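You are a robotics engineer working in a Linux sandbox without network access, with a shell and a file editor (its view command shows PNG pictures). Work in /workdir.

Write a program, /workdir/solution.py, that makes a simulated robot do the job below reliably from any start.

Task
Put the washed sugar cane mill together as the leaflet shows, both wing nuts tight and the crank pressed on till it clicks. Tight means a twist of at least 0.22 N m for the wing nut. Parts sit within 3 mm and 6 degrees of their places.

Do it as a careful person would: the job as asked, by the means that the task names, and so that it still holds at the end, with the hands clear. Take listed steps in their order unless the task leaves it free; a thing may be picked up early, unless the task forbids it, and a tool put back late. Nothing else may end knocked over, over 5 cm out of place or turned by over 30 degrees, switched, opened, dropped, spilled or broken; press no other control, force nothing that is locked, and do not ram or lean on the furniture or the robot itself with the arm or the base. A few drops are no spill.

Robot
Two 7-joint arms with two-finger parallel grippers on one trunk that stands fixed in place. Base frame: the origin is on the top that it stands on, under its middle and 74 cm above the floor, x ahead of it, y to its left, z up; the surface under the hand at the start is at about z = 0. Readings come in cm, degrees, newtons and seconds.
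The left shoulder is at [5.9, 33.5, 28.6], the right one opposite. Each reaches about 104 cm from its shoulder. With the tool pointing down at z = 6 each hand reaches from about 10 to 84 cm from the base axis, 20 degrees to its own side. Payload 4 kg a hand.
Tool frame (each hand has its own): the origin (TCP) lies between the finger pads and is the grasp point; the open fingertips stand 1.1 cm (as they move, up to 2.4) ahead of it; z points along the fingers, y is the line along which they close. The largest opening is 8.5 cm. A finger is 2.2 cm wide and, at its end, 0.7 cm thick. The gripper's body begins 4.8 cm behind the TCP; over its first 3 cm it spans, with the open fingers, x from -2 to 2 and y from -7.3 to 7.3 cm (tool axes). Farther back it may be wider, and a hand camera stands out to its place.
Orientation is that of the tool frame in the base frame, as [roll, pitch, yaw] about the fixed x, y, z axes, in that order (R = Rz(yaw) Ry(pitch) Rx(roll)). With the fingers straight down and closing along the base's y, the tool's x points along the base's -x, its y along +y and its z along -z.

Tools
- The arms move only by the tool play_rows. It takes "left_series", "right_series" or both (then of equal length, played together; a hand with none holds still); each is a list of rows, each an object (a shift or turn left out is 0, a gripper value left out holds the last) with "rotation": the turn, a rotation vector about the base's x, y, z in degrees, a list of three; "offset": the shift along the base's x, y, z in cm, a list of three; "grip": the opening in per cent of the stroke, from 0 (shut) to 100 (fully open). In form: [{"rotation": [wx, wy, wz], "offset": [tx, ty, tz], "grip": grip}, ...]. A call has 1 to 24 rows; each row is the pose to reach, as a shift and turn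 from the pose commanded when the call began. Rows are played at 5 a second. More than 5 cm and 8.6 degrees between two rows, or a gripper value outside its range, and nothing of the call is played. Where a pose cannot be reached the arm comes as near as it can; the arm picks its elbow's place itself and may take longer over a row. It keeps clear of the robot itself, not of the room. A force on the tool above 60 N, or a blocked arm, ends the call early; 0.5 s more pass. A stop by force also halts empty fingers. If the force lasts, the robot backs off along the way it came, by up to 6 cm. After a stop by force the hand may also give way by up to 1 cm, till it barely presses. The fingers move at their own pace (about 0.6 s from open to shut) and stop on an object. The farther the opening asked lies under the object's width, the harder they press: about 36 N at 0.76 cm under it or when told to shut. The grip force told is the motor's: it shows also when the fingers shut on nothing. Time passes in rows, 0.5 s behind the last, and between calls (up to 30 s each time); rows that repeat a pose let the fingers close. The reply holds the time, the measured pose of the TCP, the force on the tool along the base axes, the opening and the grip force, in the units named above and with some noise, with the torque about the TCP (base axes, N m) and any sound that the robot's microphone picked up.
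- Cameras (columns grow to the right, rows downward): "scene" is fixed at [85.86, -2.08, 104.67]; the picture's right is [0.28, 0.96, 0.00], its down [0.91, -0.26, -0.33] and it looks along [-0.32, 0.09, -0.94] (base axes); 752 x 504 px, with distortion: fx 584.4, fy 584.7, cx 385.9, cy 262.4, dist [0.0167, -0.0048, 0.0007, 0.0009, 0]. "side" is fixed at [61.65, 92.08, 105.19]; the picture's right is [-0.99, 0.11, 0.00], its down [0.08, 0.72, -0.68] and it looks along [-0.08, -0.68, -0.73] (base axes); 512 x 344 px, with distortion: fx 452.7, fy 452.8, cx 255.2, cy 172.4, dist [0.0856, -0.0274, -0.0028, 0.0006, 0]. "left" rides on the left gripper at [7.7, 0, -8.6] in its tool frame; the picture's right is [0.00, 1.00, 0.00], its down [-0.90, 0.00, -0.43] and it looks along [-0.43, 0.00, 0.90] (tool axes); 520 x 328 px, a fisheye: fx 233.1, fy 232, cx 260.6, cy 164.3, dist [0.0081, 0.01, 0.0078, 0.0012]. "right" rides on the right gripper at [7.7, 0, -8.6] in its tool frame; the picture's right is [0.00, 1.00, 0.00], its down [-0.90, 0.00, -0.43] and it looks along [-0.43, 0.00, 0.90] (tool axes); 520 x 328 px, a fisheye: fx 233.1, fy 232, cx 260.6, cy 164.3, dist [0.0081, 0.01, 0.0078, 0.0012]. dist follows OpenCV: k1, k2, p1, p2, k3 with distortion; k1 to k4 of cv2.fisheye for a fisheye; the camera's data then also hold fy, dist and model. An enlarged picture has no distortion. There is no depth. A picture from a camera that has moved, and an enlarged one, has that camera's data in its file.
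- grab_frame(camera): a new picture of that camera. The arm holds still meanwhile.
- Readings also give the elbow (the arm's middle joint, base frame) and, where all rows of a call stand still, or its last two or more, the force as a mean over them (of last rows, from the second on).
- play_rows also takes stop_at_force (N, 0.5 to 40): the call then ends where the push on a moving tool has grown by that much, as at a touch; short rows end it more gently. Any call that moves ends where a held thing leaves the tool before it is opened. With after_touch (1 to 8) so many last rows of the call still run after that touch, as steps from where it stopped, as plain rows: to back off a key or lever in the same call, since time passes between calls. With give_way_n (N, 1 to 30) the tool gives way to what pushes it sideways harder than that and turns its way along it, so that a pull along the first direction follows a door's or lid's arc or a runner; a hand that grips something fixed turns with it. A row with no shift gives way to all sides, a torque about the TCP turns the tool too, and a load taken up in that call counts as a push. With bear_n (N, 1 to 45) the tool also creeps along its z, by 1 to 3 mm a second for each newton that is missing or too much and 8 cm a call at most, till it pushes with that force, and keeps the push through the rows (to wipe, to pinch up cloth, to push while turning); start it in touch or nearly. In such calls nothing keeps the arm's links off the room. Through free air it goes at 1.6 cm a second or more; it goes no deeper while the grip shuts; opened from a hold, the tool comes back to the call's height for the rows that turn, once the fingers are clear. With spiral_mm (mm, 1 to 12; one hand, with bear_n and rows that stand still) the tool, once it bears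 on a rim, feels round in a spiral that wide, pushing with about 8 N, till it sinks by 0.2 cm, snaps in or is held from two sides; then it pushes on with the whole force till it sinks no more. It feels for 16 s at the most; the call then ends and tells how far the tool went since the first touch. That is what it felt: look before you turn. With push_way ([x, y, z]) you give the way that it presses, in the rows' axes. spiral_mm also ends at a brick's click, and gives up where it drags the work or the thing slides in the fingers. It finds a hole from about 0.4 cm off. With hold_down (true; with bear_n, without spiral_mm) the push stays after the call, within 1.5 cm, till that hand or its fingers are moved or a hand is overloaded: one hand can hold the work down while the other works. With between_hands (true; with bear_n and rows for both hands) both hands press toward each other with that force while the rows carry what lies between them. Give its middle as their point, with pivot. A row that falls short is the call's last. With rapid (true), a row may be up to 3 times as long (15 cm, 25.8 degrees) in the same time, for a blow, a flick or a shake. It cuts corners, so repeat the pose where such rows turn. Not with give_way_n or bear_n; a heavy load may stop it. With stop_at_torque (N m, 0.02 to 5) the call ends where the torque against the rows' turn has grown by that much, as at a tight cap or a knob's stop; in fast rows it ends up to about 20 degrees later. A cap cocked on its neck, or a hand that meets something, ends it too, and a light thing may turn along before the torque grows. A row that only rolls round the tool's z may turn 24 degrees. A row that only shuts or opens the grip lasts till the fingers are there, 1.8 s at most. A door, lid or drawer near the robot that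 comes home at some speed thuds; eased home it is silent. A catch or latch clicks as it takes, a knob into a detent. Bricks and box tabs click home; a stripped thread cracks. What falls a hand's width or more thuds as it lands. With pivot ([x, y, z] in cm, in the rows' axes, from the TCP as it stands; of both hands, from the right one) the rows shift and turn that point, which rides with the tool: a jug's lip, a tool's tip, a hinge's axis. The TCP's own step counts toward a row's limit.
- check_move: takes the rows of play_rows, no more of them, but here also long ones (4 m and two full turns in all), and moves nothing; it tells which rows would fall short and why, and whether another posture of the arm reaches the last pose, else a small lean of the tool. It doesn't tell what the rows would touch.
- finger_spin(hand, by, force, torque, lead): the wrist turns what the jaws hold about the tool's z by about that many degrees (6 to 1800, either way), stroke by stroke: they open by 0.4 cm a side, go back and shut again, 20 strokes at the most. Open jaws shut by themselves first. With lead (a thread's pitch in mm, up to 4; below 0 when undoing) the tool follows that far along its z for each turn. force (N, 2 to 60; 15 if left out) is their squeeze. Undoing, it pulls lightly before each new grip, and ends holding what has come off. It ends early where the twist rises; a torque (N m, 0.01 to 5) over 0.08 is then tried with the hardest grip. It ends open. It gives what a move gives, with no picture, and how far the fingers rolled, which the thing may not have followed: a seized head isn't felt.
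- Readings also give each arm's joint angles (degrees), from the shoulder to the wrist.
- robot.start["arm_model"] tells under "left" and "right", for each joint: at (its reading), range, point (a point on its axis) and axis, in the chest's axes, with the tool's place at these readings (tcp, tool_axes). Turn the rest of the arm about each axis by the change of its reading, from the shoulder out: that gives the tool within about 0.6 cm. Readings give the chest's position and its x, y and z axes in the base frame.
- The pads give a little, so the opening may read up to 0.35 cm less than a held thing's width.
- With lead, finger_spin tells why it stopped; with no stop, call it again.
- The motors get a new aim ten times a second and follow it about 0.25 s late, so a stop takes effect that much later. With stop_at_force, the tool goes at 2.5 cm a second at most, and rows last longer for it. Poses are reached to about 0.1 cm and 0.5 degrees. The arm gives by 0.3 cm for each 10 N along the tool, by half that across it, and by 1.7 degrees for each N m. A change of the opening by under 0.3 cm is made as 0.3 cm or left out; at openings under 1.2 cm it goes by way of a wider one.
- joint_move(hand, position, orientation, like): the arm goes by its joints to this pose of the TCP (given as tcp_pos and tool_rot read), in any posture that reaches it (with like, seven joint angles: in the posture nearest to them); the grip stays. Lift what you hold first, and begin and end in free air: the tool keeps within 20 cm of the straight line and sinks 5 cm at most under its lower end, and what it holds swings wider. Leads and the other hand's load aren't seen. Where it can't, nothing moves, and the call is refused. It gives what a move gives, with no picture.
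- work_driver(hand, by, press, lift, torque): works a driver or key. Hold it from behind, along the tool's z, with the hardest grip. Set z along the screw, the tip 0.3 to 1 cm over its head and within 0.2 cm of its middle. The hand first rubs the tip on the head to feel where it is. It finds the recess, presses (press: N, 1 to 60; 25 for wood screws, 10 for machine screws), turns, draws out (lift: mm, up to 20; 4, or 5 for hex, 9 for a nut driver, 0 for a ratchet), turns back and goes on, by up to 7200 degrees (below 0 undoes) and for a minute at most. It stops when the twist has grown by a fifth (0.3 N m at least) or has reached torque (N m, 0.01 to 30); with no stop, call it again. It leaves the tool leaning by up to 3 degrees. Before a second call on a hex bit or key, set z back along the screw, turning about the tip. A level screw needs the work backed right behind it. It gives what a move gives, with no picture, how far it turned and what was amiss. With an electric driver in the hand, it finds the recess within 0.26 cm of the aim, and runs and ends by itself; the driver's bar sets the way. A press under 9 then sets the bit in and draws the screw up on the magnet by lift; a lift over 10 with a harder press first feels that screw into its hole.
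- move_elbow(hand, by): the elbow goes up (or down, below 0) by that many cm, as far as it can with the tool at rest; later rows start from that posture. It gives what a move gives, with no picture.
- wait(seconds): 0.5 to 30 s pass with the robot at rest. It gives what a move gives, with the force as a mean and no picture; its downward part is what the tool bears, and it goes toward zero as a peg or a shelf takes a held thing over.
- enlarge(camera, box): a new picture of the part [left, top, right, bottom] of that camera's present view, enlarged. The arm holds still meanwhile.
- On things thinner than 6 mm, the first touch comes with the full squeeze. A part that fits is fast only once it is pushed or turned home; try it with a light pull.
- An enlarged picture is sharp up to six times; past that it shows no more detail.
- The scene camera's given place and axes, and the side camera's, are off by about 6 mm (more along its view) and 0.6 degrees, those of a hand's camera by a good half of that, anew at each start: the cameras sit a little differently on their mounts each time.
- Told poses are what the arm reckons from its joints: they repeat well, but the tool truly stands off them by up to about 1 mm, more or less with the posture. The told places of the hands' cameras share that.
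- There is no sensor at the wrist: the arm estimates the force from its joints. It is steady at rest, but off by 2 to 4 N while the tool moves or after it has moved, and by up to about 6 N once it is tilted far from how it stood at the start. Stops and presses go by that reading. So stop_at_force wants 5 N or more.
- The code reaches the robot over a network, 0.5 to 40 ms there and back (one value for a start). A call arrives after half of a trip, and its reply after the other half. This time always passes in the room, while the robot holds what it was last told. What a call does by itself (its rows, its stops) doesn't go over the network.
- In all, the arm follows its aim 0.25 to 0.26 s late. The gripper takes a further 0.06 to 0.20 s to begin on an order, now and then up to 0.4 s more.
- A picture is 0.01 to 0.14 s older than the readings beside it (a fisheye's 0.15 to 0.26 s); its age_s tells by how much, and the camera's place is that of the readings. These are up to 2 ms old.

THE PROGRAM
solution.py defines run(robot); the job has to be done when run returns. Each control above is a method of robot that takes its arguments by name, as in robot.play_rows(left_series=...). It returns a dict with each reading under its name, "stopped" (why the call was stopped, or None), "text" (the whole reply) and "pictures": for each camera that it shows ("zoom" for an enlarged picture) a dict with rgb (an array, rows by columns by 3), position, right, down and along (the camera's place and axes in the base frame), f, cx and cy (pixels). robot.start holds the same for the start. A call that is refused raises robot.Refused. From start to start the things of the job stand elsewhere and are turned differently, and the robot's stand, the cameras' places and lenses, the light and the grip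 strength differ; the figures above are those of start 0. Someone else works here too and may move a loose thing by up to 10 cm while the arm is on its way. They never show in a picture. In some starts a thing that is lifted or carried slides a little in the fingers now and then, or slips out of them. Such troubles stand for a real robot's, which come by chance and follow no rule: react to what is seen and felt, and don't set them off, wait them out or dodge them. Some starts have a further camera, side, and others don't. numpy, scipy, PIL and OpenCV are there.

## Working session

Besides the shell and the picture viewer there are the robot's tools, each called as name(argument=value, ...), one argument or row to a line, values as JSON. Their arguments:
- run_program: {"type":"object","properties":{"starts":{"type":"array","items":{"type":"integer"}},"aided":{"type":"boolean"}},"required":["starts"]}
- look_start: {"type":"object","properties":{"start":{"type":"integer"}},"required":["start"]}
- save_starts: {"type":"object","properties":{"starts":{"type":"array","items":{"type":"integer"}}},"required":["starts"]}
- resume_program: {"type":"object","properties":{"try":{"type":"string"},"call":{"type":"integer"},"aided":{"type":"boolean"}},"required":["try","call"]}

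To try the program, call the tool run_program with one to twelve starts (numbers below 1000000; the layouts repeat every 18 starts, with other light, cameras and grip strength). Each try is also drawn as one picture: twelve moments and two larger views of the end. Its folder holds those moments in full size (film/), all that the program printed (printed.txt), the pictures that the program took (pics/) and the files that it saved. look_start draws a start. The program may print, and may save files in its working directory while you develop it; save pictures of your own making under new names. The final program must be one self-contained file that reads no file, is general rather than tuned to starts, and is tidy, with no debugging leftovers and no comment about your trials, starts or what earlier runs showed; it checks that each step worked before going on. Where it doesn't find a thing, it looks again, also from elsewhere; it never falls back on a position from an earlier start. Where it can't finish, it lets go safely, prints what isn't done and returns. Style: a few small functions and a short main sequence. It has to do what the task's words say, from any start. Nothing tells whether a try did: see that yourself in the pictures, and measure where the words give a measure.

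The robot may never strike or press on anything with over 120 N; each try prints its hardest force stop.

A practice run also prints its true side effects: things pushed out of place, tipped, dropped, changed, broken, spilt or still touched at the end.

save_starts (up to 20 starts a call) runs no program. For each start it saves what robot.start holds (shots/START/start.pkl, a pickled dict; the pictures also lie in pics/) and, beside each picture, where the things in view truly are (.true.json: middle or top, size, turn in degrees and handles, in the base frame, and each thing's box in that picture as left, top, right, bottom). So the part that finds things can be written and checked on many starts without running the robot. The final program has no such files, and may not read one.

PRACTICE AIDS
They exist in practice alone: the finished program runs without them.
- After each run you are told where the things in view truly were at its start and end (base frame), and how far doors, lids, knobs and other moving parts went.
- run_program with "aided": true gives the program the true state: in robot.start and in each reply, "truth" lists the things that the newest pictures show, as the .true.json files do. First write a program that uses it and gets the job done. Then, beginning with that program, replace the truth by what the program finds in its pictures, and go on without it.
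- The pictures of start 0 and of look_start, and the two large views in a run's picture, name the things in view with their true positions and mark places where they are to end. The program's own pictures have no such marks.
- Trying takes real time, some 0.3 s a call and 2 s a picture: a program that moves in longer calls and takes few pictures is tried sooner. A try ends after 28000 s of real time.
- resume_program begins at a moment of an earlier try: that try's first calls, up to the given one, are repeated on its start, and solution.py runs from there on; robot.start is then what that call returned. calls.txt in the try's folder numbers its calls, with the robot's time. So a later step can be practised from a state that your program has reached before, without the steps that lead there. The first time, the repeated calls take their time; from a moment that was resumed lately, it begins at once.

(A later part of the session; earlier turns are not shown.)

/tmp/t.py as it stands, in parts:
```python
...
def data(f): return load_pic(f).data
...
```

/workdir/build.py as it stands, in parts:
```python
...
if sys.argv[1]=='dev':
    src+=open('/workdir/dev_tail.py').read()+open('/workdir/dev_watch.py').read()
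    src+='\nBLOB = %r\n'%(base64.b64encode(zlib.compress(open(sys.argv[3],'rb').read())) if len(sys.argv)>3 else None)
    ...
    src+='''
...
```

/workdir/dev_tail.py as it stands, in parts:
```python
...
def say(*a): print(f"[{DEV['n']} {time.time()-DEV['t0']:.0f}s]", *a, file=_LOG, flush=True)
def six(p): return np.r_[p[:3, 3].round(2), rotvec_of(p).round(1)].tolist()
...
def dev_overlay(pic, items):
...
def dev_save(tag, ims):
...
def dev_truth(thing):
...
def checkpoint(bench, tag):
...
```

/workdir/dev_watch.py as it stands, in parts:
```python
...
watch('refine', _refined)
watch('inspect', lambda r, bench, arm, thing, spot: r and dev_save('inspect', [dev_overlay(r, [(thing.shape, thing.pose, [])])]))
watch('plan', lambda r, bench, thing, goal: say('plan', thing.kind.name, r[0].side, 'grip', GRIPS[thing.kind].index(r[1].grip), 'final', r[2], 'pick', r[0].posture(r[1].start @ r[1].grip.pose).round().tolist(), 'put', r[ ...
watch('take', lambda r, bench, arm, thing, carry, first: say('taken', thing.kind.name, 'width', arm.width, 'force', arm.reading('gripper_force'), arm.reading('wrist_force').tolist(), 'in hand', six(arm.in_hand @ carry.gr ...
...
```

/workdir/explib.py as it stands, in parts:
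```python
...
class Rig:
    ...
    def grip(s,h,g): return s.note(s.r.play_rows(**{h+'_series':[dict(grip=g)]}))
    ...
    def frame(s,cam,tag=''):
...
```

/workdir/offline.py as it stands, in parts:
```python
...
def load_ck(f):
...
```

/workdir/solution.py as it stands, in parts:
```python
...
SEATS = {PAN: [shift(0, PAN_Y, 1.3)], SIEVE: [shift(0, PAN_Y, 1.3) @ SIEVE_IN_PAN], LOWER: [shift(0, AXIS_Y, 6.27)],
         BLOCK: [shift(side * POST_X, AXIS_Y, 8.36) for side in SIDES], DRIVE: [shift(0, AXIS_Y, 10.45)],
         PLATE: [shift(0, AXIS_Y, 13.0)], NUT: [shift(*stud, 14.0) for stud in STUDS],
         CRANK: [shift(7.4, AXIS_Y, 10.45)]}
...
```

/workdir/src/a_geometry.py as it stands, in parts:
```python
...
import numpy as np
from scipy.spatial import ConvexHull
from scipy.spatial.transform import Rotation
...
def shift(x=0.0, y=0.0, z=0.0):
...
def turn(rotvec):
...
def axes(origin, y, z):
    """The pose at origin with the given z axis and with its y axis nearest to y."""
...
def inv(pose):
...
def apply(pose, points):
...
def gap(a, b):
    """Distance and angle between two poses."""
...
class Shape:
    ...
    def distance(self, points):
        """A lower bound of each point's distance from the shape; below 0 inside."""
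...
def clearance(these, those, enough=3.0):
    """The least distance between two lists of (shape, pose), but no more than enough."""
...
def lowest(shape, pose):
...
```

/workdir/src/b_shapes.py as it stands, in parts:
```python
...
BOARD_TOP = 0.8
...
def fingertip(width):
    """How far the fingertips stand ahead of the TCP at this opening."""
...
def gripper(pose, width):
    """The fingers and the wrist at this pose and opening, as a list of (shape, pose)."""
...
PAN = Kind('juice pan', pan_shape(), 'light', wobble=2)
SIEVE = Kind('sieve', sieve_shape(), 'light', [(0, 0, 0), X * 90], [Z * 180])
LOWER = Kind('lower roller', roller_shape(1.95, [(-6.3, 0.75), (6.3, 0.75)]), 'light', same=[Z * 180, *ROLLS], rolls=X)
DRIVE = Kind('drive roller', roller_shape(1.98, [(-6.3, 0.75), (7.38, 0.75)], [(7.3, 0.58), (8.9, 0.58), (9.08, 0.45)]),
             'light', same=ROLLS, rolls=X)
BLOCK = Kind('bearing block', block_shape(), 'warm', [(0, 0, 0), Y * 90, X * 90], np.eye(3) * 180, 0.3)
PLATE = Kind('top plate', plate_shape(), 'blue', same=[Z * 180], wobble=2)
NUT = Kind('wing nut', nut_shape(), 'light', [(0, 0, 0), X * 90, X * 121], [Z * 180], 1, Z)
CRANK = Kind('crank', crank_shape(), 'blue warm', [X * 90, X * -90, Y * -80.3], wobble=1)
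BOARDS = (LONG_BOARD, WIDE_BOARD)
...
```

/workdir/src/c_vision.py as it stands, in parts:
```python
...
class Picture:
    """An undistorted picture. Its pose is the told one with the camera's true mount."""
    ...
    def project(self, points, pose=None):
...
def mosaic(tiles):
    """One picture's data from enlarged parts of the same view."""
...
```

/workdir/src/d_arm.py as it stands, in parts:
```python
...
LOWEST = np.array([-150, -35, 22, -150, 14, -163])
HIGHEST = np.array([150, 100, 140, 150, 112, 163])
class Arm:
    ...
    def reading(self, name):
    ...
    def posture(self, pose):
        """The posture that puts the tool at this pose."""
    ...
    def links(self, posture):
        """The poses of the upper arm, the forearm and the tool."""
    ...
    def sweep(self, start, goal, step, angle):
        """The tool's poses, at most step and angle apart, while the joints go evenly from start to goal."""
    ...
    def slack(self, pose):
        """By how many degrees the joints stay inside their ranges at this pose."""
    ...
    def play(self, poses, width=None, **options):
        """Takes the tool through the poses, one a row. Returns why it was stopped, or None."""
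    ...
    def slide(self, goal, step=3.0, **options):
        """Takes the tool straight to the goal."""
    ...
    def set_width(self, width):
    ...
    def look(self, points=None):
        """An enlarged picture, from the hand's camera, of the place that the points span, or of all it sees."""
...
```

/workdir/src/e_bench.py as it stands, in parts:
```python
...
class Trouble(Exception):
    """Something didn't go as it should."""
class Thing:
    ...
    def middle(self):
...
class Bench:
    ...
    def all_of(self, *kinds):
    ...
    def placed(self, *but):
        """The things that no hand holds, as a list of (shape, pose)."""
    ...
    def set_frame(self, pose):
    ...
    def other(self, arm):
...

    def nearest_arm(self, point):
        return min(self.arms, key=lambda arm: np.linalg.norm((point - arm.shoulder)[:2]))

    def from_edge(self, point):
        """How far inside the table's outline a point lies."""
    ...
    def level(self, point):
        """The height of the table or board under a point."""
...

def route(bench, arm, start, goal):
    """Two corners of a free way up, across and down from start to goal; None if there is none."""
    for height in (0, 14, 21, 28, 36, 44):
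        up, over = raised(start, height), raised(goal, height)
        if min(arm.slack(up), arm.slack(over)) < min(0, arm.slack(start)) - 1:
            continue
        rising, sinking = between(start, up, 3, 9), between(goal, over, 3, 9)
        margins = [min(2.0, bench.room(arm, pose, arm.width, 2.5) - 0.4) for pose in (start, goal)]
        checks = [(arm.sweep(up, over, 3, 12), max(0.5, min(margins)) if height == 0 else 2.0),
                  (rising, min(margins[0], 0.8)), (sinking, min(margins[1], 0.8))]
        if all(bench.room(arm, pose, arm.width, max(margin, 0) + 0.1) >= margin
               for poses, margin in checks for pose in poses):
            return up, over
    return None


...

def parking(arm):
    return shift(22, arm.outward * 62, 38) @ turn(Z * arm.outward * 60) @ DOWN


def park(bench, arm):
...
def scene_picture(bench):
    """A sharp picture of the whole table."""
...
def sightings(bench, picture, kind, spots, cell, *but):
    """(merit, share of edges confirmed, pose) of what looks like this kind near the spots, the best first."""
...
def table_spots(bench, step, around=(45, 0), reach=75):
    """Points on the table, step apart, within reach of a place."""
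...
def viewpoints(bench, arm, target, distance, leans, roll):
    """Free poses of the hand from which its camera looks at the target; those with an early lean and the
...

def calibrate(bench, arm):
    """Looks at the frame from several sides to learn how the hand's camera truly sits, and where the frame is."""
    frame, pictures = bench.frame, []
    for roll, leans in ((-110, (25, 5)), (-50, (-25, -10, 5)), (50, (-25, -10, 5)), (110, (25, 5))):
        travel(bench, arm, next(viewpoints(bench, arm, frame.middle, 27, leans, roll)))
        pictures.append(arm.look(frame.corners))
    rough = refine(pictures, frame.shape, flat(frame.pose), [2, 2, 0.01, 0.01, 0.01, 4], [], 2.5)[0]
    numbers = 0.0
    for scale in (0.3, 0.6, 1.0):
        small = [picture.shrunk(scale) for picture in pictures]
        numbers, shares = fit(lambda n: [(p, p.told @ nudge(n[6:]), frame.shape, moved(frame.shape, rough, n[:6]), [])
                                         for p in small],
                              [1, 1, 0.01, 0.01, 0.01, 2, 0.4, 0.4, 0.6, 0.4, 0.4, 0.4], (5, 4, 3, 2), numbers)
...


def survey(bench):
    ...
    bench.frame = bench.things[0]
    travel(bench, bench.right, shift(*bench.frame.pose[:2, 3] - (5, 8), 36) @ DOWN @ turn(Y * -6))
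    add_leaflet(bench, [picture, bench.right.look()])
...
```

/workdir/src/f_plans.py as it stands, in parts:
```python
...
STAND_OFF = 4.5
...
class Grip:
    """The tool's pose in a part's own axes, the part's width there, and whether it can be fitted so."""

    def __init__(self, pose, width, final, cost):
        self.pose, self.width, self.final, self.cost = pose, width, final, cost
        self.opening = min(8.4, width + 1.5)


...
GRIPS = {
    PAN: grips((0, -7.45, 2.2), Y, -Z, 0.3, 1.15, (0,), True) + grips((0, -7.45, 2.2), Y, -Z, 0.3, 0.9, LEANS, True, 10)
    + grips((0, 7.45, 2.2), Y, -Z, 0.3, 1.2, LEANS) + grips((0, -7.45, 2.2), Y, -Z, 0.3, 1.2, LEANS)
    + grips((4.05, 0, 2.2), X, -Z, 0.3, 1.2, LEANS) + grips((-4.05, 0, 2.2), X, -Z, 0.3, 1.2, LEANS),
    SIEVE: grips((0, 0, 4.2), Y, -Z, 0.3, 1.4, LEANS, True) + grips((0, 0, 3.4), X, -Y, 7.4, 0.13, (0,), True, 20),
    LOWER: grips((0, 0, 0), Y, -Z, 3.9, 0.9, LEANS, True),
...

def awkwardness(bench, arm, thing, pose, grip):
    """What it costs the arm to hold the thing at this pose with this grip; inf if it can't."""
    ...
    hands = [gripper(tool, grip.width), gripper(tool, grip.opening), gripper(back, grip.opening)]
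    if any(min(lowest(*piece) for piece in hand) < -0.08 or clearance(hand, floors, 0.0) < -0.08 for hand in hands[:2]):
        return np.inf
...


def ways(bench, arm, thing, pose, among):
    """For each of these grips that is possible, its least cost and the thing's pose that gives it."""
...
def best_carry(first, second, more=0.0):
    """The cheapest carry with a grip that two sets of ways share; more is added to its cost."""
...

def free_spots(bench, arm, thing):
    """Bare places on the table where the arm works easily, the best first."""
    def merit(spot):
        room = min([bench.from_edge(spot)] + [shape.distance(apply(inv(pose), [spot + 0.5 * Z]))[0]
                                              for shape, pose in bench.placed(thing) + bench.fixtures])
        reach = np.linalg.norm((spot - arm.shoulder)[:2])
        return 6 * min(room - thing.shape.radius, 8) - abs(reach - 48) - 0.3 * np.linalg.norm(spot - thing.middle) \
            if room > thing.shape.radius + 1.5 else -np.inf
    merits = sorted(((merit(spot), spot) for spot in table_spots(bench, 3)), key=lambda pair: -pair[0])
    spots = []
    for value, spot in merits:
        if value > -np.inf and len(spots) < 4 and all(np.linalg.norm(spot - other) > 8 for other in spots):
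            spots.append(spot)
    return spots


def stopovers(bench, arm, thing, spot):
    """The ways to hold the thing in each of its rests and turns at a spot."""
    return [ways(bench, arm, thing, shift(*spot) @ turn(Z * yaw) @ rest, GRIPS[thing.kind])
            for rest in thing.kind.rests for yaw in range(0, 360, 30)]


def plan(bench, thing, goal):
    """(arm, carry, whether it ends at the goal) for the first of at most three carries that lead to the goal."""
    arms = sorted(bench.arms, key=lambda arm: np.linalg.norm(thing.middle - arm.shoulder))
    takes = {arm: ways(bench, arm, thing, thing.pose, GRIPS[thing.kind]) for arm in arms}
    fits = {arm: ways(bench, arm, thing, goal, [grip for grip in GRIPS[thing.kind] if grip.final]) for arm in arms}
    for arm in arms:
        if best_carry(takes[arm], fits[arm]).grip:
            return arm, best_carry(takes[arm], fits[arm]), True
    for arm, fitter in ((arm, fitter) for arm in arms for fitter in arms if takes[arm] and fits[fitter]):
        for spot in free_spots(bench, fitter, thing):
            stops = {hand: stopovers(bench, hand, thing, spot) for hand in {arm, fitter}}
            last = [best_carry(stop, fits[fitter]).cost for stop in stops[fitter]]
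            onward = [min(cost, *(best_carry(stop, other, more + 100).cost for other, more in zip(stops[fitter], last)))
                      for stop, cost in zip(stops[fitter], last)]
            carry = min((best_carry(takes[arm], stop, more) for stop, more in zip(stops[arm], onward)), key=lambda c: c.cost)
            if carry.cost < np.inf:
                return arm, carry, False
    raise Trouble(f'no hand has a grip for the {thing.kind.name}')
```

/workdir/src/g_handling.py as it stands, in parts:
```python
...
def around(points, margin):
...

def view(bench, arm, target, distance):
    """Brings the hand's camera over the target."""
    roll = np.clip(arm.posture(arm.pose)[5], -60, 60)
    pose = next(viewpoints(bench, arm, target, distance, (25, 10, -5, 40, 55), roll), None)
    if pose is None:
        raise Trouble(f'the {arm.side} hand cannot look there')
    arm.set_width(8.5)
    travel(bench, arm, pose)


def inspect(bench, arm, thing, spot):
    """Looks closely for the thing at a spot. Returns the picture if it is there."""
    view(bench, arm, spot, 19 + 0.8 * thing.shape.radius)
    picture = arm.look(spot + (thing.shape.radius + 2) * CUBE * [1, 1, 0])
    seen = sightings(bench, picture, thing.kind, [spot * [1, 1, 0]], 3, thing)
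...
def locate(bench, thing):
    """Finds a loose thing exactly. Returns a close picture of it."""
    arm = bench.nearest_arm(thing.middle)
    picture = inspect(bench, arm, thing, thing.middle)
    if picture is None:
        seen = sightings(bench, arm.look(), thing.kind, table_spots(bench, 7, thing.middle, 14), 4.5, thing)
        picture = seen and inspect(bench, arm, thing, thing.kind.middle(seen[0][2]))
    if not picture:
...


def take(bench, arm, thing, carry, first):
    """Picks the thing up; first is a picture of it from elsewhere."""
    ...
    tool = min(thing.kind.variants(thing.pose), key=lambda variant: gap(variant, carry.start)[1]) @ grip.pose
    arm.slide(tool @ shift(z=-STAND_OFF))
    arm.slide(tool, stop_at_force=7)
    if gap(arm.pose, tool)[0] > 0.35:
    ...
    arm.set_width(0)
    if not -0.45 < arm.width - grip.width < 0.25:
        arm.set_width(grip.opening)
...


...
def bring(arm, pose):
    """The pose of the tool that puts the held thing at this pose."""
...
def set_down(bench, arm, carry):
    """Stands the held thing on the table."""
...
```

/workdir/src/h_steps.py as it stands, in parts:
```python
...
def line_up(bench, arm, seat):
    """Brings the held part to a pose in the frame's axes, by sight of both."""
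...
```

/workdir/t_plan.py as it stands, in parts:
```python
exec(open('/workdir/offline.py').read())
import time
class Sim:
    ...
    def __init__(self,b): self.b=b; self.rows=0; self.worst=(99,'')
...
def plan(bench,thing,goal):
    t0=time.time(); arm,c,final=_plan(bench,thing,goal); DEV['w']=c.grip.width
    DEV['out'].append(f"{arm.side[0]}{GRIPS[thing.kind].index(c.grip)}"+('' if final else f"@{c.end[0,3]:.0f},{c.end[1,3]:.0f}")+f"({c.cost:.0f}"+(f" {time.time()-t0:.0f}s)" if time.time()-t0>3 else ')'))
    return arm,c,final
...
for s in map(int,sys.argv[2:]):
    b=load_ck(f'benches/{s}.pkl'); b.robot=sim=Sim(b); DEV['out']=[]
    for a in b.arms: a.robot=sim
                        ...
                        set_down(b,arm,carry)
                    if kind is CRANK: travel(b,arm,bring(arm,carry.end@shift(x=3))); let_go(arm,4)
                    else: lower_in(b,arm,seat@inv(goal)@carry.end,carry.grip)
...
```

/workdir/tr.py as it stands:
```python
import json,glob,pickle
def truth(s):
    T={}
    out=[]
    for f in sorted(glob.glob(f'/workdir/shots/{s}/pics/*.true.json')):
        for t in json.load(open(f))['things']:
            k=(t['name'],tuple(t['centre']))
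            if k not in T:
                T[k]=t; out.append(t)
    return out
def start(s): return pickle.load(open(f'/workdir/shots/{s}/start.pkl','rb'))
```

```bash
cd /workdir && python3 - <<'EOF'
def sub(f,a,b):
    s=open(f).read(); assert a in s,(f,a); open(f,'w').write(s.replace(a,b))
s=open('src/e_bench.py').read()
a=s.index('def route('); b=s.index('def parking(')
s=s[:a]+'''def waypoints(arm, start, goal):
    """Poses that a way from start to goal may pass: some over both ends and some strewn over the table."""
    poses = [shift(z=rise) @ end for end in (start, goal) for rise in (4, 10, 18, 28)]
    poses += [arm.links(arm.posture(shift(z=4) @ end) - np.eye(6)[1] * back + np.eye(6)[4] * back * keep)[2]
              for end in (start, goal) for back in (10, 22, 35) for keep in (0, 1)]
    poses += [arm.links(posture)[2] for posture in np.random.default_rng(0).uniform(LOWEST, HIGHEST, (1500, 6))]
    return [pose for pose in poses if arm.slack(pose) > 1 and pose[2, 2] < 0.05 and 12 < pose[0, 3] and pose[2, 3] < 55
            and abs(pose[1, 3]) < 68]


def route(bench, arm, start, goal):
    """The corners of a short, free way from start to goal; None if there is none."""
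    poses = [start, goal, *waypoints(arm, start, goal)]
    postures = np.array([arm.posture(pose) for pose in poses]) * [1, 1, 0.7, 0.5, 0.5, 0.2]
    lengths = np.linalg.norm(postures[:, None] - postures, axis=2) + 3
    rooms = [min(bench.room(arm, end, arm.width, 1.5) - 0.4, 0.8) for end in (start, goal)]

    @functools.lru_cache(None)
    def free(a, b):
        for pose in arm.sweep(poses[a], poses[b], 2, 8):
            margin = min(2.5, *(room + 0.12 * gap(pose, end)[0] for room, end in zip(rooms, (start, goal))))
            if bench.room(arm, pose, arm.width, max(margin, 0) + 0.1) < margin:
                return False
        return True

    for _ in range(400):
        previous, path = dijkstra(lengths, indices=1, return_predecessors=True)[1], [0]
        while path[-1] > 1 or len(path) == 1:
            path.append(previous[path[-1]])
        if path[-1] < 0:
            return None
        blocked = next((pair for pair in zip(path, path[1:]) if not free(*pair)), None)
        if blocked is None:
            return [poses[k] for k in path]
        lengths[blocked] = lengths[blocked[::-1]] = np.inf
    return None


def travel(bench, arm, goal):
    """Takes the hand through free air to the goal."""
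    corners = route(bench, arm, arm.pose, goal)
    if corners is None:
        raise Trouble(f'the {arm.side} arm has no free way')
    step, angle = (3.5, 7.0) if arm.held else (6.0, 18.0)
    poses = [pose for a, b in zip(corners, corners[1:]) for pose in (*arm.sweep(a, b, step, angle), b)]
    if arm.play(poses, rapid=not arm.held) or arm.slide(goal) or gap(arm.pose, goal)[0] > 1:
        raise Trouble(f'the {arm.side} arm was stopped on its way')


def go(bench, arm, goal):
    """Like travel, after the other arm has made way."""
    park(bench, bench.other(arm))
    travel(bench, arm, goal)


'''+s[b:]
s=s.replace("    travel(bench, bench.right, shift(*bench.frame","    go(bench, bench.right, shift(*bench.frame").replace("        travel(bench, arm, next(viewpoints","        go(bench, arm, next(viewpoints")
s=s.replace("        calibrate(bench, arm)\n        park(bench, arm)\n","        calibrate(bench, arm)\n")
open('src/e_bench.py','w').write(s)
sub('src/a_geometry.py','from scipy.spatial import ConvexHull','from scipy.sparse.csgraph import dijkstra\nfrom scipy.spatial import ConvexHull')
sub('src/g_handling.py','travel(','go(')
sub('src/h_steps.py','travel(','go(')
sub('src/g_handling.py','(25, 10, -5, 40, 55)','(25, 10, -5, 40, -20, 55)')
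sub('src/g_handling.py',"    arm.slide(tool @ shift(z=-STAND_OFF))\n    arm.slide(tool, stop","    tool = shift(z=max(0, bench.level(tool[:3, 3]) - lowest(*gripper(tool, grip.width)[0]))) @ tool\n    arm.slide(tool @ shift(z=-STAND_OFF))\n    arm.slide(tool, stop")
sub('src/g_handling.py',"if not -0.45 < arm.width - grip.width < 0.25:","if arm.width < 0.12 or abs(arm.width + 0.1 - grip.width) > grip.play:")
sub('src/f_plans.py','''    def __init__(self, pose, width, final, cost):
        self.pose, self.width, self.final, self.cost = pose, width, final, cost''','''    def __init__(self, pose, width, final, cost, play=0.35):
        self.pose, self.width, self.final, self.cost, self.play = pose, width, final, cost, play''')
sub('src/f_plans.py','''def awkwardness(''','''def pinches(thing):
    """Rough grips from above, good only for moving the thing to a better place."""
    pose, found = thing.kind.level(thing.pose), []
    for yaw, lift in itertools.product(range(0, 360, 15), (0.05, 0.45, 0.9)):
        tool = shift(*thing.middle) @ turn(Z * yaw) @ axes((0, 0, 0), pose[:3, np.abs(pose[2, :3]).argmin()], -Z)
        points = apply(inv(tool) @ thing.pose, thing.shape.skin)
        depth = points[:, 2].max() - lift
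        span = points[(np.abs(points[:, 0]) < 1.1) & (points[:, 2] < depth), 1]
        if len(span) and 0.2 < np.ptp(span) < 7.5:
            tool = tool @ shift(0, (span.min() + span.max()) / 2, depth - fingertip(np.ptp(span)))
            found.append(Grip(inv(pose) @ tool, np.ptp(span), False, 100 + 30 * np.ptp(span) + 100 * lift, 2.0))
    return found


def awkwardness(''')
sub('src/f_plans.py',"< -0.08 or clearance(hand, floors, 0.0) < -0.08","< -0.2 or clearance(hand, floors, 0.0) < -0.2")
s=open('src/f_plans.py').read()
a=s.index('def free_spots(')
s=s[:a]+'''def free_spots(bench, arm, thing):
    """Bare places on the table where the arm works easily, the best first."""
    def merit(spot):
        room = min([bench.from_edge(spot)] + [shape.distance(apply(inv(pose), [spot + 0.5 * Z]))[0]
                                              for shape, pose in bench.placed(thing) + bench.fixtures])
        reach = np.linalg.norm((spot - arm.shoulder)[:2])
        return 6 * min(room - thing.shape.radius, 8) - abs(reach - 48) - 0.3 * np.linalg.norm(spot - thing.middle) \\
            if room > thing.shape.radius + 1.5 and spot[0] > 15 and 28 < reach < 70 else -np.inf
    merits = sorted(((merit(spot), spot) for spot in table_spots(bench, 3)), key=lambda pair: -pair[0])
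    spots = []
    for value, spot in merits:
        if value > -np.inf and len(spots) < 4 and all(np.linalg.norm(spot - other) > 8 for other in spots):
            spots.append(spot)
    return spots


def by_stopover(bench, thing, arm, takes, fitter, fits, spot):
    """The cheapest carry to a spot from which the fitter gets to the goal with one or two more carries."""
    poses = [shift(*spot) @ turn(Z * yaw) @ rest for rest in thing.kind.rests for yaw in range(0, 360, 30)]
    stops = [ways(bench, fitter, thing, pose, GRIPS[thing.kind]) for pose in poses]
    last = [best_carry(stop, fits).cost for stop in stops]
    onward = [min(cost, *(best_carry(stop, other, more + 100).cost for other, more in zip(stops, last)))
              for stop, cost in zip(stops, last)]
    return min((best_carry(takes, ways(bench, arm, thing, pose, takes), more) for pose, more in zip(poses, onward)),
               key=lambda carry: carry.cost)


def plan(bench, thing, goal):
    """(arm, carry, whether it ends at the goal) for the first of the carries that lead to the goal."""
    arms = sorted(bench.arms, key=lambda arm: np.linalg.norm(thing.middle - arm.shoulder))
    takes = {arm: ways(bench, arm, thing, thing.pose, GRIPS[thing.kind]) for arm in arms}
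    fits = {arm: ways(bench, arm, thing, goal, [grip for grip in GRIPS[thing.kind] if grip.final]) for arm in arms}
    for arm in arms:
        if best_carry(takes[arm], fits[arm]).grip:
            return arm, best_carry(takes[arm], fits[arm]), True
    for rough in (False, True):
        for arm, fitter in ((arm, fitter) for arm in arms for fitter in arms if fits[fitter]):
            holds = ways(bench, arm, thing, thing.pose, pinches(thing)) if rough else takes[arm]
            for spot in free_spots(bench, fitter, thing) if holds else ():
                carry = by_stopover(bench, thing, arm, holds, fitter, fits[fitter], spot)
                if carry.cost < np.inf:
                    return arm, carry, False
    raise Trouble(f'no hand has a grip for the {thing.kind.name}')
'''
open('src/f_plans.py','w').write(s)
sub('t_plan.py',"{GRIPS[thing.kind].index(c.grip)}","{(GRIPS[thing.kind]+[c.grip]).index(c.grip) if c.grip.play<1 else 'P'}")
sub('t_plan.py',"travel(b,arm,bring","go(b,arm,bring")
sub('dev_watch.py',"GRIPS[thing.kind].index(r[1].grip)","(GRIPS[thing.kind]+[r[1].grip]).index(r[1].grip)")
EOF
(timeout 570 python3 t_plan.py all 4 0 1 2 3 5 6 7 8 > /tmp/o1.txt 2>&1 &  timeout 570 python3 t_plan.py all 9 10 11 12 13 14 15 16 17 > /tmp/o2.txt 2>&1; wait); cat /tmp/o1.txt /tmp/o2.txt
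```

```text
Traceback (most recent call last):
  File "/workdir/t_plan.py", line 42, in <module>
    if kind is CRANK: go(b,arm,bring(arm,carry.end@shift(x=3))); let_go(arm,4)
                                                                 ~~~~~~^^^^^^^
  File "<string>", line 1237, in let_go
AttributeError: 'NoneType' object has no attribute 'pose' and no __dict__ for setting new attributes
9 yaw 140 | pan r1(63) | sieve r0(27) | roller l1(73) | block r0(73) | block r4@51,-42(142 4s) r1(73) | roller l1(45) | plate r0(30) | nut l9@47,14(500) l4@48,15(272) l0(113) | nut l4@48,15(280) l0(113) | crank r22@55,-48(217 6s) r1(106) rows 1083 slack (4, 'left', [-54.0, 30.0, 136.0, 30.0, 22.0, -55.0])
10 yaw 126 | pan r1(66) | sieve r0(28) | roller l1(77) | block r15@54,-42(296) r0(71) | block r0(71) | roller l1(50) | plate r0(29) | nut l9@51,14(503) l4@51,15(269) l0(110) | nut r3@50,16(406) l4@51,15(262) l0(110) | crank !!! no hand has a grip for the crank @[35. 20.  2.] rows 1047 slack (6, 'left', [-18.0, 35.0, 134.0, -46.0, 31.0, 71.0])
11 yaw 125 | pan r3(75) | sieve r1(27) | roller l1(76) | block r0(73) | block r0(72) | roller l5(76) | plate r0(32) | nut l4@51,15(275) l0(110) | nut r9@50,16(478) l4@51,15(260) l0(110) | crank r22@52,-57(227 5s) r1(100) rows 1178 slack (5, 'right', [-58.0, 74.0, 50.0, 34.0, 107.0, 20.0])
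12 yaw 153 | pan r1(72) | sieve r0(26) | roller l2(83) | block r0(73) | block r0(84) | roller l5(77) | plate r0(28) | nut l4@51,15(267 4s) l0(110) | nut l9@50,14(511 3s) l4@51,15(264 4s) l0(110) | crank r22@52,-57(226 6s) r1(105) rows 1037 slack (4, 'left', [14.0, 34.0, 136.0, -17.0, 34.0, -7.0])
13 yaw 110 | pan r0(71) | sieve r0(27) | roller l1(64) | block r0(74) | block r0(75) | roller l5(77) | plate r0(33) | nut l9@49,11(525) l4@48,12(298) l0(112) | nut l4@48,12(287) l0(113) | crank r22@55,-48(220 5s) r1(108) rows 1042 slack (-2, 'right', [71.0, 70.0, 35.0, -32.0, 114.0, 138.0])
14 yaw 112 | pan r1(73) | sieve r0(27) | roller l1(41) | block r0(75) | block r0(76) | roller l1(35) | plate r5(73) | nut lP@47,53(890) l4@48,54(268) l0(112) | nut l0(117) | crank l24@46,58(314) l8(183) rows 952 slack (6, 'left', [-21.0, 19.0, 133.0, -63.0, 20.0, -74.0])
15 yaw 152 | pan r5(111) | sieve r0(28) | roller l5(80) | block r0(76) | block r0(75) | roller l5(75) | plate r0(29) | nut r3@50,16(428 3s) l4@51,15(262) l0(110) | nut l4@51,15(275) l0(110) | crank r22@50,-64(228 5s) r1(112) rows 1162 slack (4, 'right', [48.0, 37.0, 71.0, -44.0, 18.0, 157.0])
16 yaw 109 | pan r1(60) | sieve r0(38) | roller l1(41) | block r0(79) | block r0(75) | roller l1(33) | plate r0(37) | nut l4@48,57(273) l0(111) | nut lP@47,56(903) l4@48,57(264) l0(111) | crank l21@41,16(247) l0(143) rows 1002 slack (3, 'left', [-50.0, 41.0, 129.0, 82.0, 30.0, -160.0])
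17 yaw 126 | pan r9(191) | sieve r0(28) | roller l2(78) | block r15@54,-45(196) r0(71) | block r0(74) | roller l1(49) | plate r0(31) | nut l4@48,15(290) l1(113) | nut l4@48,15(281 4s) l0(114) | crank r20@52,-60(204 6s) r1(99) rows 1073 slack (6, 'left', [-3.0, 12.0, 134.0, -0.0, 39.0, -3.0])
```

```bash
cd /workdir && sed -i "s/^                    if kind is CRANK: go/                    if not final: raise Trouble('loops')\n                    if kind is CRANK: go/" t_plan.py && cat > /tmp/t4.py <<'EOF'
exec(open('/workdir/offline.py').read())
def prep(s,upto):
    b=load_ck(f'benches/{s}.pkl')
    for kind in (PAN,SIEVE,LOWER,BLOCK,DRIVE,PLATE,NUT,CRANK):
        if kind is upto: break
        for thing,seat in zip(b.all_of(kind),SEATS[kind]): thing.seat=seat
    b.set_frame(b.frame.pose); return b
for s in (10,):
    b=prep(s,CRANK); c=b.all_of(CRANK)[0]; G=GRIPS[CRANK]
    for arm in b.arms:
        print(s,arm.side,'takes',[G.index(g) for g in ways(b,arm,c,c.pose,G)],'fits',[G.index(g) for g in ways(b,arm,c,b.frame.pose@SEATS[CRANK][0],G[:10])],[p[:2].tolist() for p in free_spots(b,arm,c)])
        print([(i,arm.posture(c.pose@G[i].pose).round().tolist()) for i in range(20,30)])
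    print(b.table.round().tolist(),[(t.kind.name,t.middle.round().tolist()) for t in b.things[:4]])
EOF
(timeout 570 python3 t_plan.py all 4 0 1 2 3 > /tmp/o1.txt 2>&1 &  python3 /tmp/t4.py;  timeout 500 python3 t_plan.py all 5 6 7 8 > /tmp/o2.txt 2>&1; wait); cat /tmp/o1.txt /tmp/o2.txt
```

```text
10 left takes [28] fits [] []
[(20, [8.0, 112.0, 180.0, -131.0, 132.0, -101.0]), (21, [8.0, 112.0, 180.0, -131.0, 132.0, 79.0]), (22, [-14.0, 48.0, 165.0, -163.0, 61.0, -162.0]), (23, [-14.0, 48.0, 165.0, -163.0, 61.0, 18.0]), (24, [42.0, 118.0, 169.0, -117.0, 102.0, -77.0]), (25, [42.0, 118.0, 169.0, -117.0, 102.0, 103.0]), (26, [-30.0, 30.0, 134.0, -0.0, 15.0, 14.0]), (27, [-30.0, 30.0, 134.0, -0.0, 15.0, -166.0]), (28, [-35.0, 46.0, 104.0, 5.0, 59.0, 5.0]), (29, [-35.0, 46.0, 104.0, 5.0, 59.0, -175.0])]
10 right takes [20, 21, 22, 23, 26, 27, 28, 29] fits [0, 1, 2, 3, 4, 5, 8, 9] []
[(20, [82.0, 74.0, 46.0, -36.0, 91.0, 135.0]), (21, [82.0, 74.0, 46.0, -36.0, 91.0, -45.0]), (22, [77.0, 64.0, 59.0, -27.0, 76.0, 132.0]), (23, [77.0, 64.0, 59.0, -27.0, 76.0, -48.0]), (24, [86.0, 87.0, 26.0, -46.0, 108.0, 131.0]), (25, [86.0, 87.0, 26.0, -46.0, 108.0, -49.0]), (26, [63.0, 52.0, 77.0, -1.0, 51.0, 108.0]), (27, [63.0, 52.0, 77.0, -1.0, 51.0, -72.0]), (28, [47.0, 53.0, 84.0, 40.0, 50.0, 62.0]), (29, [47.0, 53.0, 84.0, 40.0, 50.0, -118.0])]
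[[17.0, 48.0], [19.0, 48.0], [20.0, 48.0], [21.0, 48.0], [22.0, 48.0], [23.0, 48.0], [24.0, 47.0], [25.0, 47.0], [27.0, 47.0], [27.0, 46.0], [29.0, 46.0], [29.0, 45.0], [31.0, 44.0], [31.0, 44.0], [32.0, 43.0], [33.0, 42.0], [34.0, 41.0], [77.0, -3.0], [79.0, -5.0], [90.0, -16.0], [91.0, -17.0], [91.0, -17.0], [92.0, -19.0], [93.0, -19.0], [93.0, -19.0], [93.0, -20.0], [94.0, -20.0], [94.0, -21.0], [94.0, -22.0], [95.0, -23.0], [95.0, -23.0], [95.0, -25.0], [96.0, -27.0], [96.0, -29.0], [96.0, -29.0], [96.0, -30.0], [96.0, -31.0], [96.0, -31.0], [96.0, -32.0], [96.0, -33.0], [95.0, -34.0], [95.0, -34.0], [95.0, -35.0], [95.0, -36.0], [95.0, -36.0], [94.0, -38.0], [94.0, -38.0], [92.0, -40.0], [91.0, -41.0], [37.0, -54.0], [20.0, -58.0], [20.0, -58.0], [-10.0, -27.0], [-23.0, -13.0], [-24.0, -13.0], [-25.0, -12.0], [-25.0, -11.0], [-26.0, -11.0], [-26.0, -10.0], [-27.0, -9.0], [-28.0, -7.0], [-28.0, -5.0], [-29.0, -4.0], [-29.0, -3.0], [-29.0, -3.0], [-29.0, -2.0], [-29.0, -1.0], [-29.0, -0.0], [-29.0, 1.0], [-29.0, 2.0], [-29.0, 2.0], [-28.0, 4.0], [-28.0, 4.0], [-28.0, 5.0], [-26.0, 10.0], [-26.0, 10.0], [-25.0, 10.0], [-24.0, 12.0], [-23.0, 12.0], [-22.0, 14.0], [-5.0, 30.0], [7.0, 42.0], [7.0, 43.0], [9.0, 44.0], [9.0, 45.0], [11.0, 46.0], [11.0, 46.0], [13.0, 47.0], [14.0, 47.0]] [('frame', [48.0, -4.0, 8.0]), ('leaflet', [26.0, -27.0, 13.0]), ('long board', [27.0, 17.0, 1.0]), ('wide board', [66.0, -23.0, 0.0])]
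4 yaw 102 | pan r0(62) | sieve r0(28) | roller l1(41) | block r0(71) | block r0(72) | roller l1(32) | plate r1(48) | nut lP@47,48(744 4s) l4@48,48(269) l0(117) | nut l4@51,48(265) l0(113) | crank l20@24,31(398) l20@24,31(381) l20@24,31(381) l20@24,31(381) !!! loops @[24. 27.  4.] rows 1050 slack (6, 'left', [47.0, 80.0, 47.0, -40.0, 106.0, 146.0])
0 yaw 117 | pan r1(58) | sieve r0(27) | roller l1(77) | block r0(74) | block r0(91) | roller l1(49) | plate r0(36) | nut l4@48,15(305) l0(114) | nut l4@48,15(284) l0(114) | crank r20@55,-48(200) r1(105) rows 1013 slack (2, 'right', [74.0, 68.0, 40.0, -33.0, 110.0, 137.0])
1 yaw 69 | pan r1(60) | sieve r0(26) | roller l0(44) | block r0(79) | block r0(77) | roller l1(34) | plate r0(40) | nut lP@50,49(953) l4@51,48(268) l0(115) | nut l0(117) | crank l21@20,-28(220) l2(135) rows 1058 slack (6, 'left', [47.0, 80.0, 47.0, -40.0, 106.0, 146.0])
2 yaw 128 | pan r0(58) | sieve r1(28) | roller l1(80) | block r0(75) | block r0(75) | roller l5(76) | plate r0(32) | nut l9@47,14(517) l4@48,15(270) l0(113) | nut !!! no hand has a grip for the wing nut @[24. 38.  1.] | crank r22@55,-48(212 6s) r1(101) rows 1023 slack (4, 'right', [47.0, 47.0, 26.0, -1.0, 46.0, -50.0])
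3 yaw 164 | pan r6(115) | sieve r0(41) | roller l2(83) | block r0(74) | block r0(73) | roller l1(48) | plate r0(29) | nut l9@46,16(538) l4@45,15(281) l0(118) | nut r0(116) | crank l28@46,9(562) l21@41,13(256) l5(151) rows 1026 slack (5, 'left', [8.0, 69.0, 82.0, -46.0, 84.0, 158.0])
5 yaw 99 | pan r0(70) | sieve r0(27) | roller l0(45) | block l20@21,30(531) !!! the left hand cannot look there @[21. 30.  1.] | block r0(75) | roller l1(33) | plate r0(30) | nut lP@44,56(743 4s) l4@45,57(270) l0(115) | nut l2@47,56(428) l4@48,57(264) l0(112) | crank l20@50,61(204) l1(120) rows 1154 slack (4, 'left', [16.0, 38.0, 125.0, -70.0, 54.0, 159.0])
6 yaw 127 | pan r0(59) | sieve r0(28) | roller l2(78) | block r0(75) | block r0(86) | roller l1(52) | plate r0(31) | nut r4@51,15(339) l0(112) | nut r0(116) | crank !!! no hand has a grip for the crank @[34. 19.  2.] rows 860 slack (5, 'left', [-78.0, 31.0, 135.0, 27.0, 23.0, -54.0])
7 yaw 73 | pan r1(61) | sieve r0(26) | roller l0(44) | block r0(76) | block r0(74) | roller l1(34) | plate r0(41) | nut l6@50,47(520) l4@51,48(264) l0(114) | nut l4@51,48(295) l0(115) | crank l20@53,52(183) l1(93) rows 972 slack (1, 'left', [45.0, 59.0, 60.0, -43.0, 111.0, 138.0])
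8 yaw 97 | pan r1(68) | sieve r0(26) | roller l0(45) | block r1(93) | block r0(82) | roller l1(40) | plate r0(39) | nut l4@45,63(291) l0(111) | nut l9@44,64(478) l4@45,63(266) l0(112) | crank l20@21,61(224) l5(133) rows 983 slack (4, 'left', [13.0, 43.0, 111.0, 66.0, 18.0, 75.0])
```

```bash
cd /workdir && cat > /tmp/t5.py <<'EOF'
exec(open('/workdir/offline.py').read())
ims=[]
for s in (22,25):
    L=pickle.load(open(glob.glob(f'runs/00[89]_start{s}/log.pkl')[0],'rb')); T=tr.truth(s%18); b=load_ck(f'benches/{s%18}.pkl')
    P=Picture(mosaic(L[1:10]),np.eye(4))
    for t in T:
        if 'board' in t['name']:
            pose=shift(*t['centre'][:2])@turn(Z*t['yaw'])
            print(s,t['name'],[(u['name'].split()[-1],apply(inv(pose),u['centre']).round(1).tolist()) for u in T if np.abs(apply(inv(pose),u['centre'])[:2]).max()<15 and u is not t])
EOF
python3 /tmp/t5.py; ls runs/017_start4/pics | tail -8; ls runs/017_start4/film
```

```text
22 long dark parts board [('roller', [-1.0, 3.5, 2.8]), ('roller', [0.4, 11.0, 2.8]), ('nut', [5.0, -4.3, 1.6]), ('nut', [14.8, -5.9, 0.8]), ('crank', [-4.2, -8.1, 2.1])]
22 wide dark parts board [('pan', [-7.8, 0.0, 1.9]), ('plate', [5.5, -7.5, 2.9]), ('block', [-14.3, -3.8, 1.6]), ('block', [7.8, -1.8, 2.4]), ('plate', [4.3, 11.7, 1.6])]
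25 long dark parts board [('roller', [-1.0, 3.5, 2.8]), ('roller', [0.5, 11.0, 2.8]), ('nut', [4.7, -9.4, 1.6]), ('crank', [-4.1, -8.1, 2.1])]
25 wide dark parts board [('pan', [-14.9, 0.8, 1.7]), ('plate', [5.5, -7.5, 2.9]), ('block', [-1.0, -2.6, 2.4]), ('block', [11.5, -3.1, 2.4]), ('plate', [5.5, 7.5, 2.0])]
284_zoom.json
284_zoom.png
290_zoom.json
290_zoom.png
296_zoom.json
296_zoom.png
299_zoom.json
299_zoom.png
00_141s.png
01_158s.png
02_166s.png
03_187s.png
04_209s.png
05_233s.png
06_248s.png
07_277s.png
08_308s.png
09_343s.png
10_363s.png
11_384s.png
```

```bash
cd /workdir && python3 - <<'EOF'
def sub(f,a,b):
    s=open(f).read(); assert a in s,(f,a); open(f,'w').write(s.replace(a,b))
s=open('src/f_plans.py').read()
a=s.index('def pinches('); b=s.index('def awkwardness(')
s=s[:a]+'''def pinches(thing):
    """Rough grips, good only for moving the thing to a better place."""
    pose, found = thing.kind.level(thing.pose), []
    along = axes(thing.middle, pose[:3, np.abs(pose[2, :3]).argmin()], -Z)
    for yaw, lean, lift in itertools.product(range(0, 360, 15), (0, 30, -30), (0.05, 0.45, 0.9)):
        tool = along @ turn(Z * yaw) @ turn(Y * lean)
        tool = shift(z=thing.corners[:, 2].min() + lift + 1.1 * abs(tool[2, 0]) - tool[2, 3]) @ tool
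        points = apply(inv(tool) @ thing.pose, thing.shape.skin)
        span = points[(np.abs(points[:, 0]) < 1.1) & (points[:, 2] < 0), 1]
        if len(span) and 0.2 < np.ptp(span) < 7.5:
            tool = tool @ shift(0, (span.min() + span.max()) / 2, -fingertip(np.ptp(span)))
            found.append(Grip(inv(pose) @ tool, np.ptp(span), False, 30 * np.ptp(span) + 100 * lift + abs(lean), 2.0))
    return found


'''+s[b:]
a=s.index('def free_spots(')
s=s[:a]+'''def free_spots(bench, arm, thing):
    """Bare places on the table or on a board where the arm works easily, the best first."""
    heights = np.full((400, 400), -1.0, np.float32)
    solids = [np.c_[bench.table, np.zeros(len(bench.table))]]
    solids += [apply(pose, solid) for shape, pose in bench.placed(thing) + bench.fixtures for solid in shape.solids]
    for solid in sorted(solids, key=lambda corners: corners[:, 2].max()):
        cv2.fillConvexPoly(heights, cv2.convexHull((solid[:, 1::-1] * 2 + 200).round().astype(np.int32)), solid[:, 2].max())
    room = sum(cv2.distanceTransform(np.uint8(np.abs(heights - level) < 0.1), cv2.DIST_L2, 5) for level in (0, BOARD_TOP)) / 2
    places = np.dstack([*(np.indices(heights.shape) - 200) / 2, heights])
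    reach = {hand: np.linalg.norm((places - hand.shoulder)[..., :2], axis=2) for hand in bench.arms}
    merits = 6 * np.minimum(room - thing.shape.radius, 6) - np.abs(reach[arm] - 48) \\
        - 0.3 * np.linalg.norm(places - thing.middle, axis=2)
    merits[(room < thing.shape.radius + 1) | (places[..., 0] < 15) | (np.minimum(*reach.values()) < 27) | (reach[arm] > 70)] = -np.inf
    spots = []
    while len(spots) < 4 and merits.max() > -np.inf:
        spots.append(places.reshape(-1, 3)[merits.argmax()])
        merits[np.linalg.norm(places - spots[-1], axis=2) < 10] = -np.inf
    return spots


def plan(bench, thing, goal):
    """(arm, carry, whether it ends at the goal) for the first of the fewest carries that lead to the goal."""
    kind = thing.kind
    arms = sorted(bench.arms, key=lambda arm: np.linalg.norm(thing.middle - arm.shoulder))
    takes = {arm: ways(bench, arm, thing, thing.pose, GRIPS[kind]) for arm in arms}
    fits = {arm: ways(bench, arm, thing, goal, [grip for grip in GRIPS[kind] if grip.final]) for arm in arms}
    for arm in arms:
        if best_carry(takes[arm], fits[arm]).grip:
            return arm, best_carry(takes[arm], fits[arm]), True

    @functools.lru_cache(None)
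    def stopovers(fitter, spot):
        """The thing's poses at a spot, and what it costs to get to the goal from each in one carry and in two."""
        poses = [shift(*spot) @ turn(Z * yaw) @ rest for rest in kind.rests for yaw in range(0, 360, 30)]
        stops = [ways(bench, fitter, thing, pose, GRIPS[kind]) for pose in poses]
        one = [best_carry(stop, fits[fitter]).cost for stop in stops]
        return poses, one, [min(best_carry(stop, other, more).cost for other, more in zip(stops, one)) for stop in stops]

    for further, arm, fitter in itertools.product((1, 2), arms, [arm for arm in arms if fits[arm]]):
        if further == 2:
            rough = ways(bench, arm, thing, thing.pose, pinches(thing))
            takes[arm].update(sorted(rough.items(), key=lambda item: item[1][0])[:8])
        for spot in free_spots(bench, fitter, thing) if takes[arm] else ():
            stops = stopovers(fitter, tuple(spot))
            carries = [best_carry(takes[arm], ways(bench, arm, thing, pose, takes[arm]), more)
                       for pose, more in zip(stops[0], stops[further]) if more < np.inf]
            if any(carry.grip for carry in carries):
                return arm, min(carries, key=lambda carry: carry.cost), False
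    raise Trouble(f'no hand has a grip for the {kind.name}')
'''
open('src/f_plans.py','w').write(s)
sub('src/g_handling.py','''def view(bench, arm, target, distance):
    """Brings the hand's camera over the target."""
    roll = np.clip(arm.posture(arm.pose)[5], -60, 60)
    pose = next(viewpoints(bench, arm, target, distance, (25, 10, -5, 40, -20, 55), roll), None)
    if pose is None:
        raise Trouble(f'the {arm.side} hand cannot look there')
    arm.set_width(8.5)
    go(bench, arm, pose)


def inspect(bench, arm, thing, spot):
    """Looks closely for the thing at a spot. Returns the picture if it is there."""
    view(bench, arm, spot, 19 + 0.8 * thing.shape.radius)
    picture = arm.look(''','''def view(bench, target, distance):
    """Brings a hand's camera over the target. Returns that arm."""
    for arm in bench.nearest_first(target):
        roll = np.clip(arm.posture(arm.pose)[5], -60, 60)
        for pose in viewpoints(bench, arm, target, distance, (25, 10, -5, 40, -20, 55), roll):
            arm.set_width(8.5)
            go(bench, arm, pose)
            return arm
    raise Trouble('no hand can look there')


def inspect(bench, thing, spot):
    """Looks closely for the thing at a spot. Returns the picture if it is there."""
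    picture = view(bench, spot, 19 + 0.8 * thing.shape.radius).look(''')
sub('src/g_handling.py','''    arm = bench.nearest_arm(thing.middle)
    picture = inspect(bench, arm, thing, thing.middle)
    if picture is None:
        seen = sightings(bench, arm.look(), thing.kind, table_spots(bench, 7, thing.middle, 14), 4.5, thing)
        picture = seen and inspect(bench, arm, thing, thing.kind.middle(seen[0][2]))''','''    picture = inspect(bench, thing, thing.middle)
    if picture is None:
        seen = sightings(bench, view(bench, thing.middle, 28).look(), thing.kind, table_spots(bench, 7, thing.middle, 14), 4.5, thing)
        picture = seen and inspect(bench, thing, thing.kind.middle(seen[0][2]))''')
sub('src/e_bench.py','''    def nearest_arm(self, point):
        return min(self.arms, key=lambda arm: np.linalg.norm((point - arm.shoulder)[:2]))''','''    def nearest_first(self, point):
        return sorted(self.arms, key=lambda arm: np.linalg.norm(point - arm.shoulder))''')
sub('src/f_plans.py',"    arms = sorted(bench.arms, key=lambda arm: np.linalg.norm(thing.middle - arm.shoulder))","    arms = bench.nearest_first(thing.middle)")
sub('dev_watch.py',"lambda r, bench, arm, thing, spot","lambda r, bench, thing, spot")
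EOF
cat > /tmp/m.py <<'EOF'
def dev_main(bench):
    for arm in bench.arms: park(bench,arm)
    P=scene_picture(bench); ims=[]
    for b in bench.all_of(*BOARDS):
        g=np.dstack([*(np.indices((640,640))[::-1]-320)/20*np.array([1,-1])[:,None,None],np.full((640,640),0.8)])
        ims.append(np.clip(cv2.remap(P.data['rgb'],P.project(apply(b.pose,g)).astype(np.float32),None,cv2.INTER_CUBIC)*2.0,0,255).astype(np.uint8)); say(six(b.pose))
    dev_save('boards',ims)
    thing,seat=bench.all_of(NUT)[1],SEATS[NUT][0]
    for _ in range(4):
        picture = locate(bench, thing)
        goal = bench.frame.pose @ seat
        arm, carry, final = plan(bench, thing, goal)
        take(bench, arm, thing, carry, picture)
        if final: break
        set_down(bench, arm, carry); checkpoint(bench,'down')
    seat=seat @ inv(goal) @ carry.end
    go(bench, arm, bring(arm, bench.frame.pose @ shift(z=3) @ seat))
    line_up(bench, arm, shift(z=1.7) @ seat)
    checkpoint(bench,'above')
    arm.slide(bring(arm, bench.frame.pose @ seat),0.2,stop_at_force=6)
    say(six(inv(bench.frame.pose)@arm.pose@arm.in_hand),arm.reading('wrist_force'),arm.posture(arm.pose).round())
    thing.pose=arm.pose@arm.in_hand
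    p=arm.look(around(thing.corners,1)); dev_save('on',[dev_overlay(p,[(NUT.shape,thing.pose,[])])]); say(dev_truth(thing))
EOF
python3 build.py dev /tmp/m.py runs/017_start4/ck_0267_plate.pkl
```

```text
1480 lines
```

resume_program(
  try="017_start4",
  call=267,
  aided=true,
)

```text
start 4: the program ran to its end; ended at 456 s after 60 calls; force stops 0; side effects: mill nut1 is still touched; picture: runs/018_start4/film.png
truly, at the start (base frame, cm): blue mill frame middle [52.2, -6.7, 7.6], turned 102.0 degrees; juice pan middle [50.5, -40.3, 1.9], turned 90.0 degrees; sieve plate middle [58.0, -27.0, 2.9], turned 90.0 degrees; grooved lower roller middle [47.5, 25.5, 2.8], turned 179.0 degrees; fluted drive roller middle [40.0, 26.9, 2.8], turned -180.0 degrees; brass bearing block middle [54.3, -46.8, 1.6], turned 79.0 degrees; brass bearing block middle [52.3, -24.7, 2.4], turned 112.0 degrees; blue top plate middle [38.8, -28.2, 1.6], turned 137.0 degrees; wing nut middle [55.3, 31.5, 1.6], turned -87.0 degrees; wing nut middle [56.9, 41.3, 0.8], turned 154.0 degrees; mill crank middle [59.1, 22.3, 2.1], turned 180.0 degrees; long dark parts board middle [51.0, 26.5, 0.8], turned 90.0 degrees; wide dark parts board middle [50.5, -32.5, 0.9], turned 90.0 degrees; cane mill leaflet middle [19.2, -6.0, 13.3], turned 91.0 degrees
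truly, at the end (base frame, cm): blue mill frame middle [52.2, -6.7, 7.6], turned 102.0 degrees; juice pan middle [52.5, -6.5, 2.5], turned 102.0 degrees; sieve plate middle [55.9, -5.7, 3.9], turned 102.0 degrees; grooved lower roller middle [48.6, -7.6, 6.4], turned 13.0 degrees; fluted drive roller middle [48.2, -6.0, 10.6], turned 13.0 degrees; brass bearing block middle [47.4, -2.4, 8.5], turned 103.0 degrees; brass bearing block middle [49.7, -12.6, 8.5], turned 103.0 degrees; blue top plate middle [48.6, -7.4, 12.6], turned -77.0 degrees; wing nut middle [55.4, 31.2, 1.5], turned -87.0 degrees; wing nut middle [47.8, -12.8, 16.3], turned -77.0 degrees; mill crank middle [59.1, 22.3, 2.1], turned 180.0 degrees; wide dark parts board middle [50.5, -32.5, 0.9], turned 90.0 degrees; cane mill leaflet middle [19.2, -6.0, 13.3], turned 91.0 degrees; long dark parts board middle [51.0, 26.5, 0.8], turned 90.0 degrees
```

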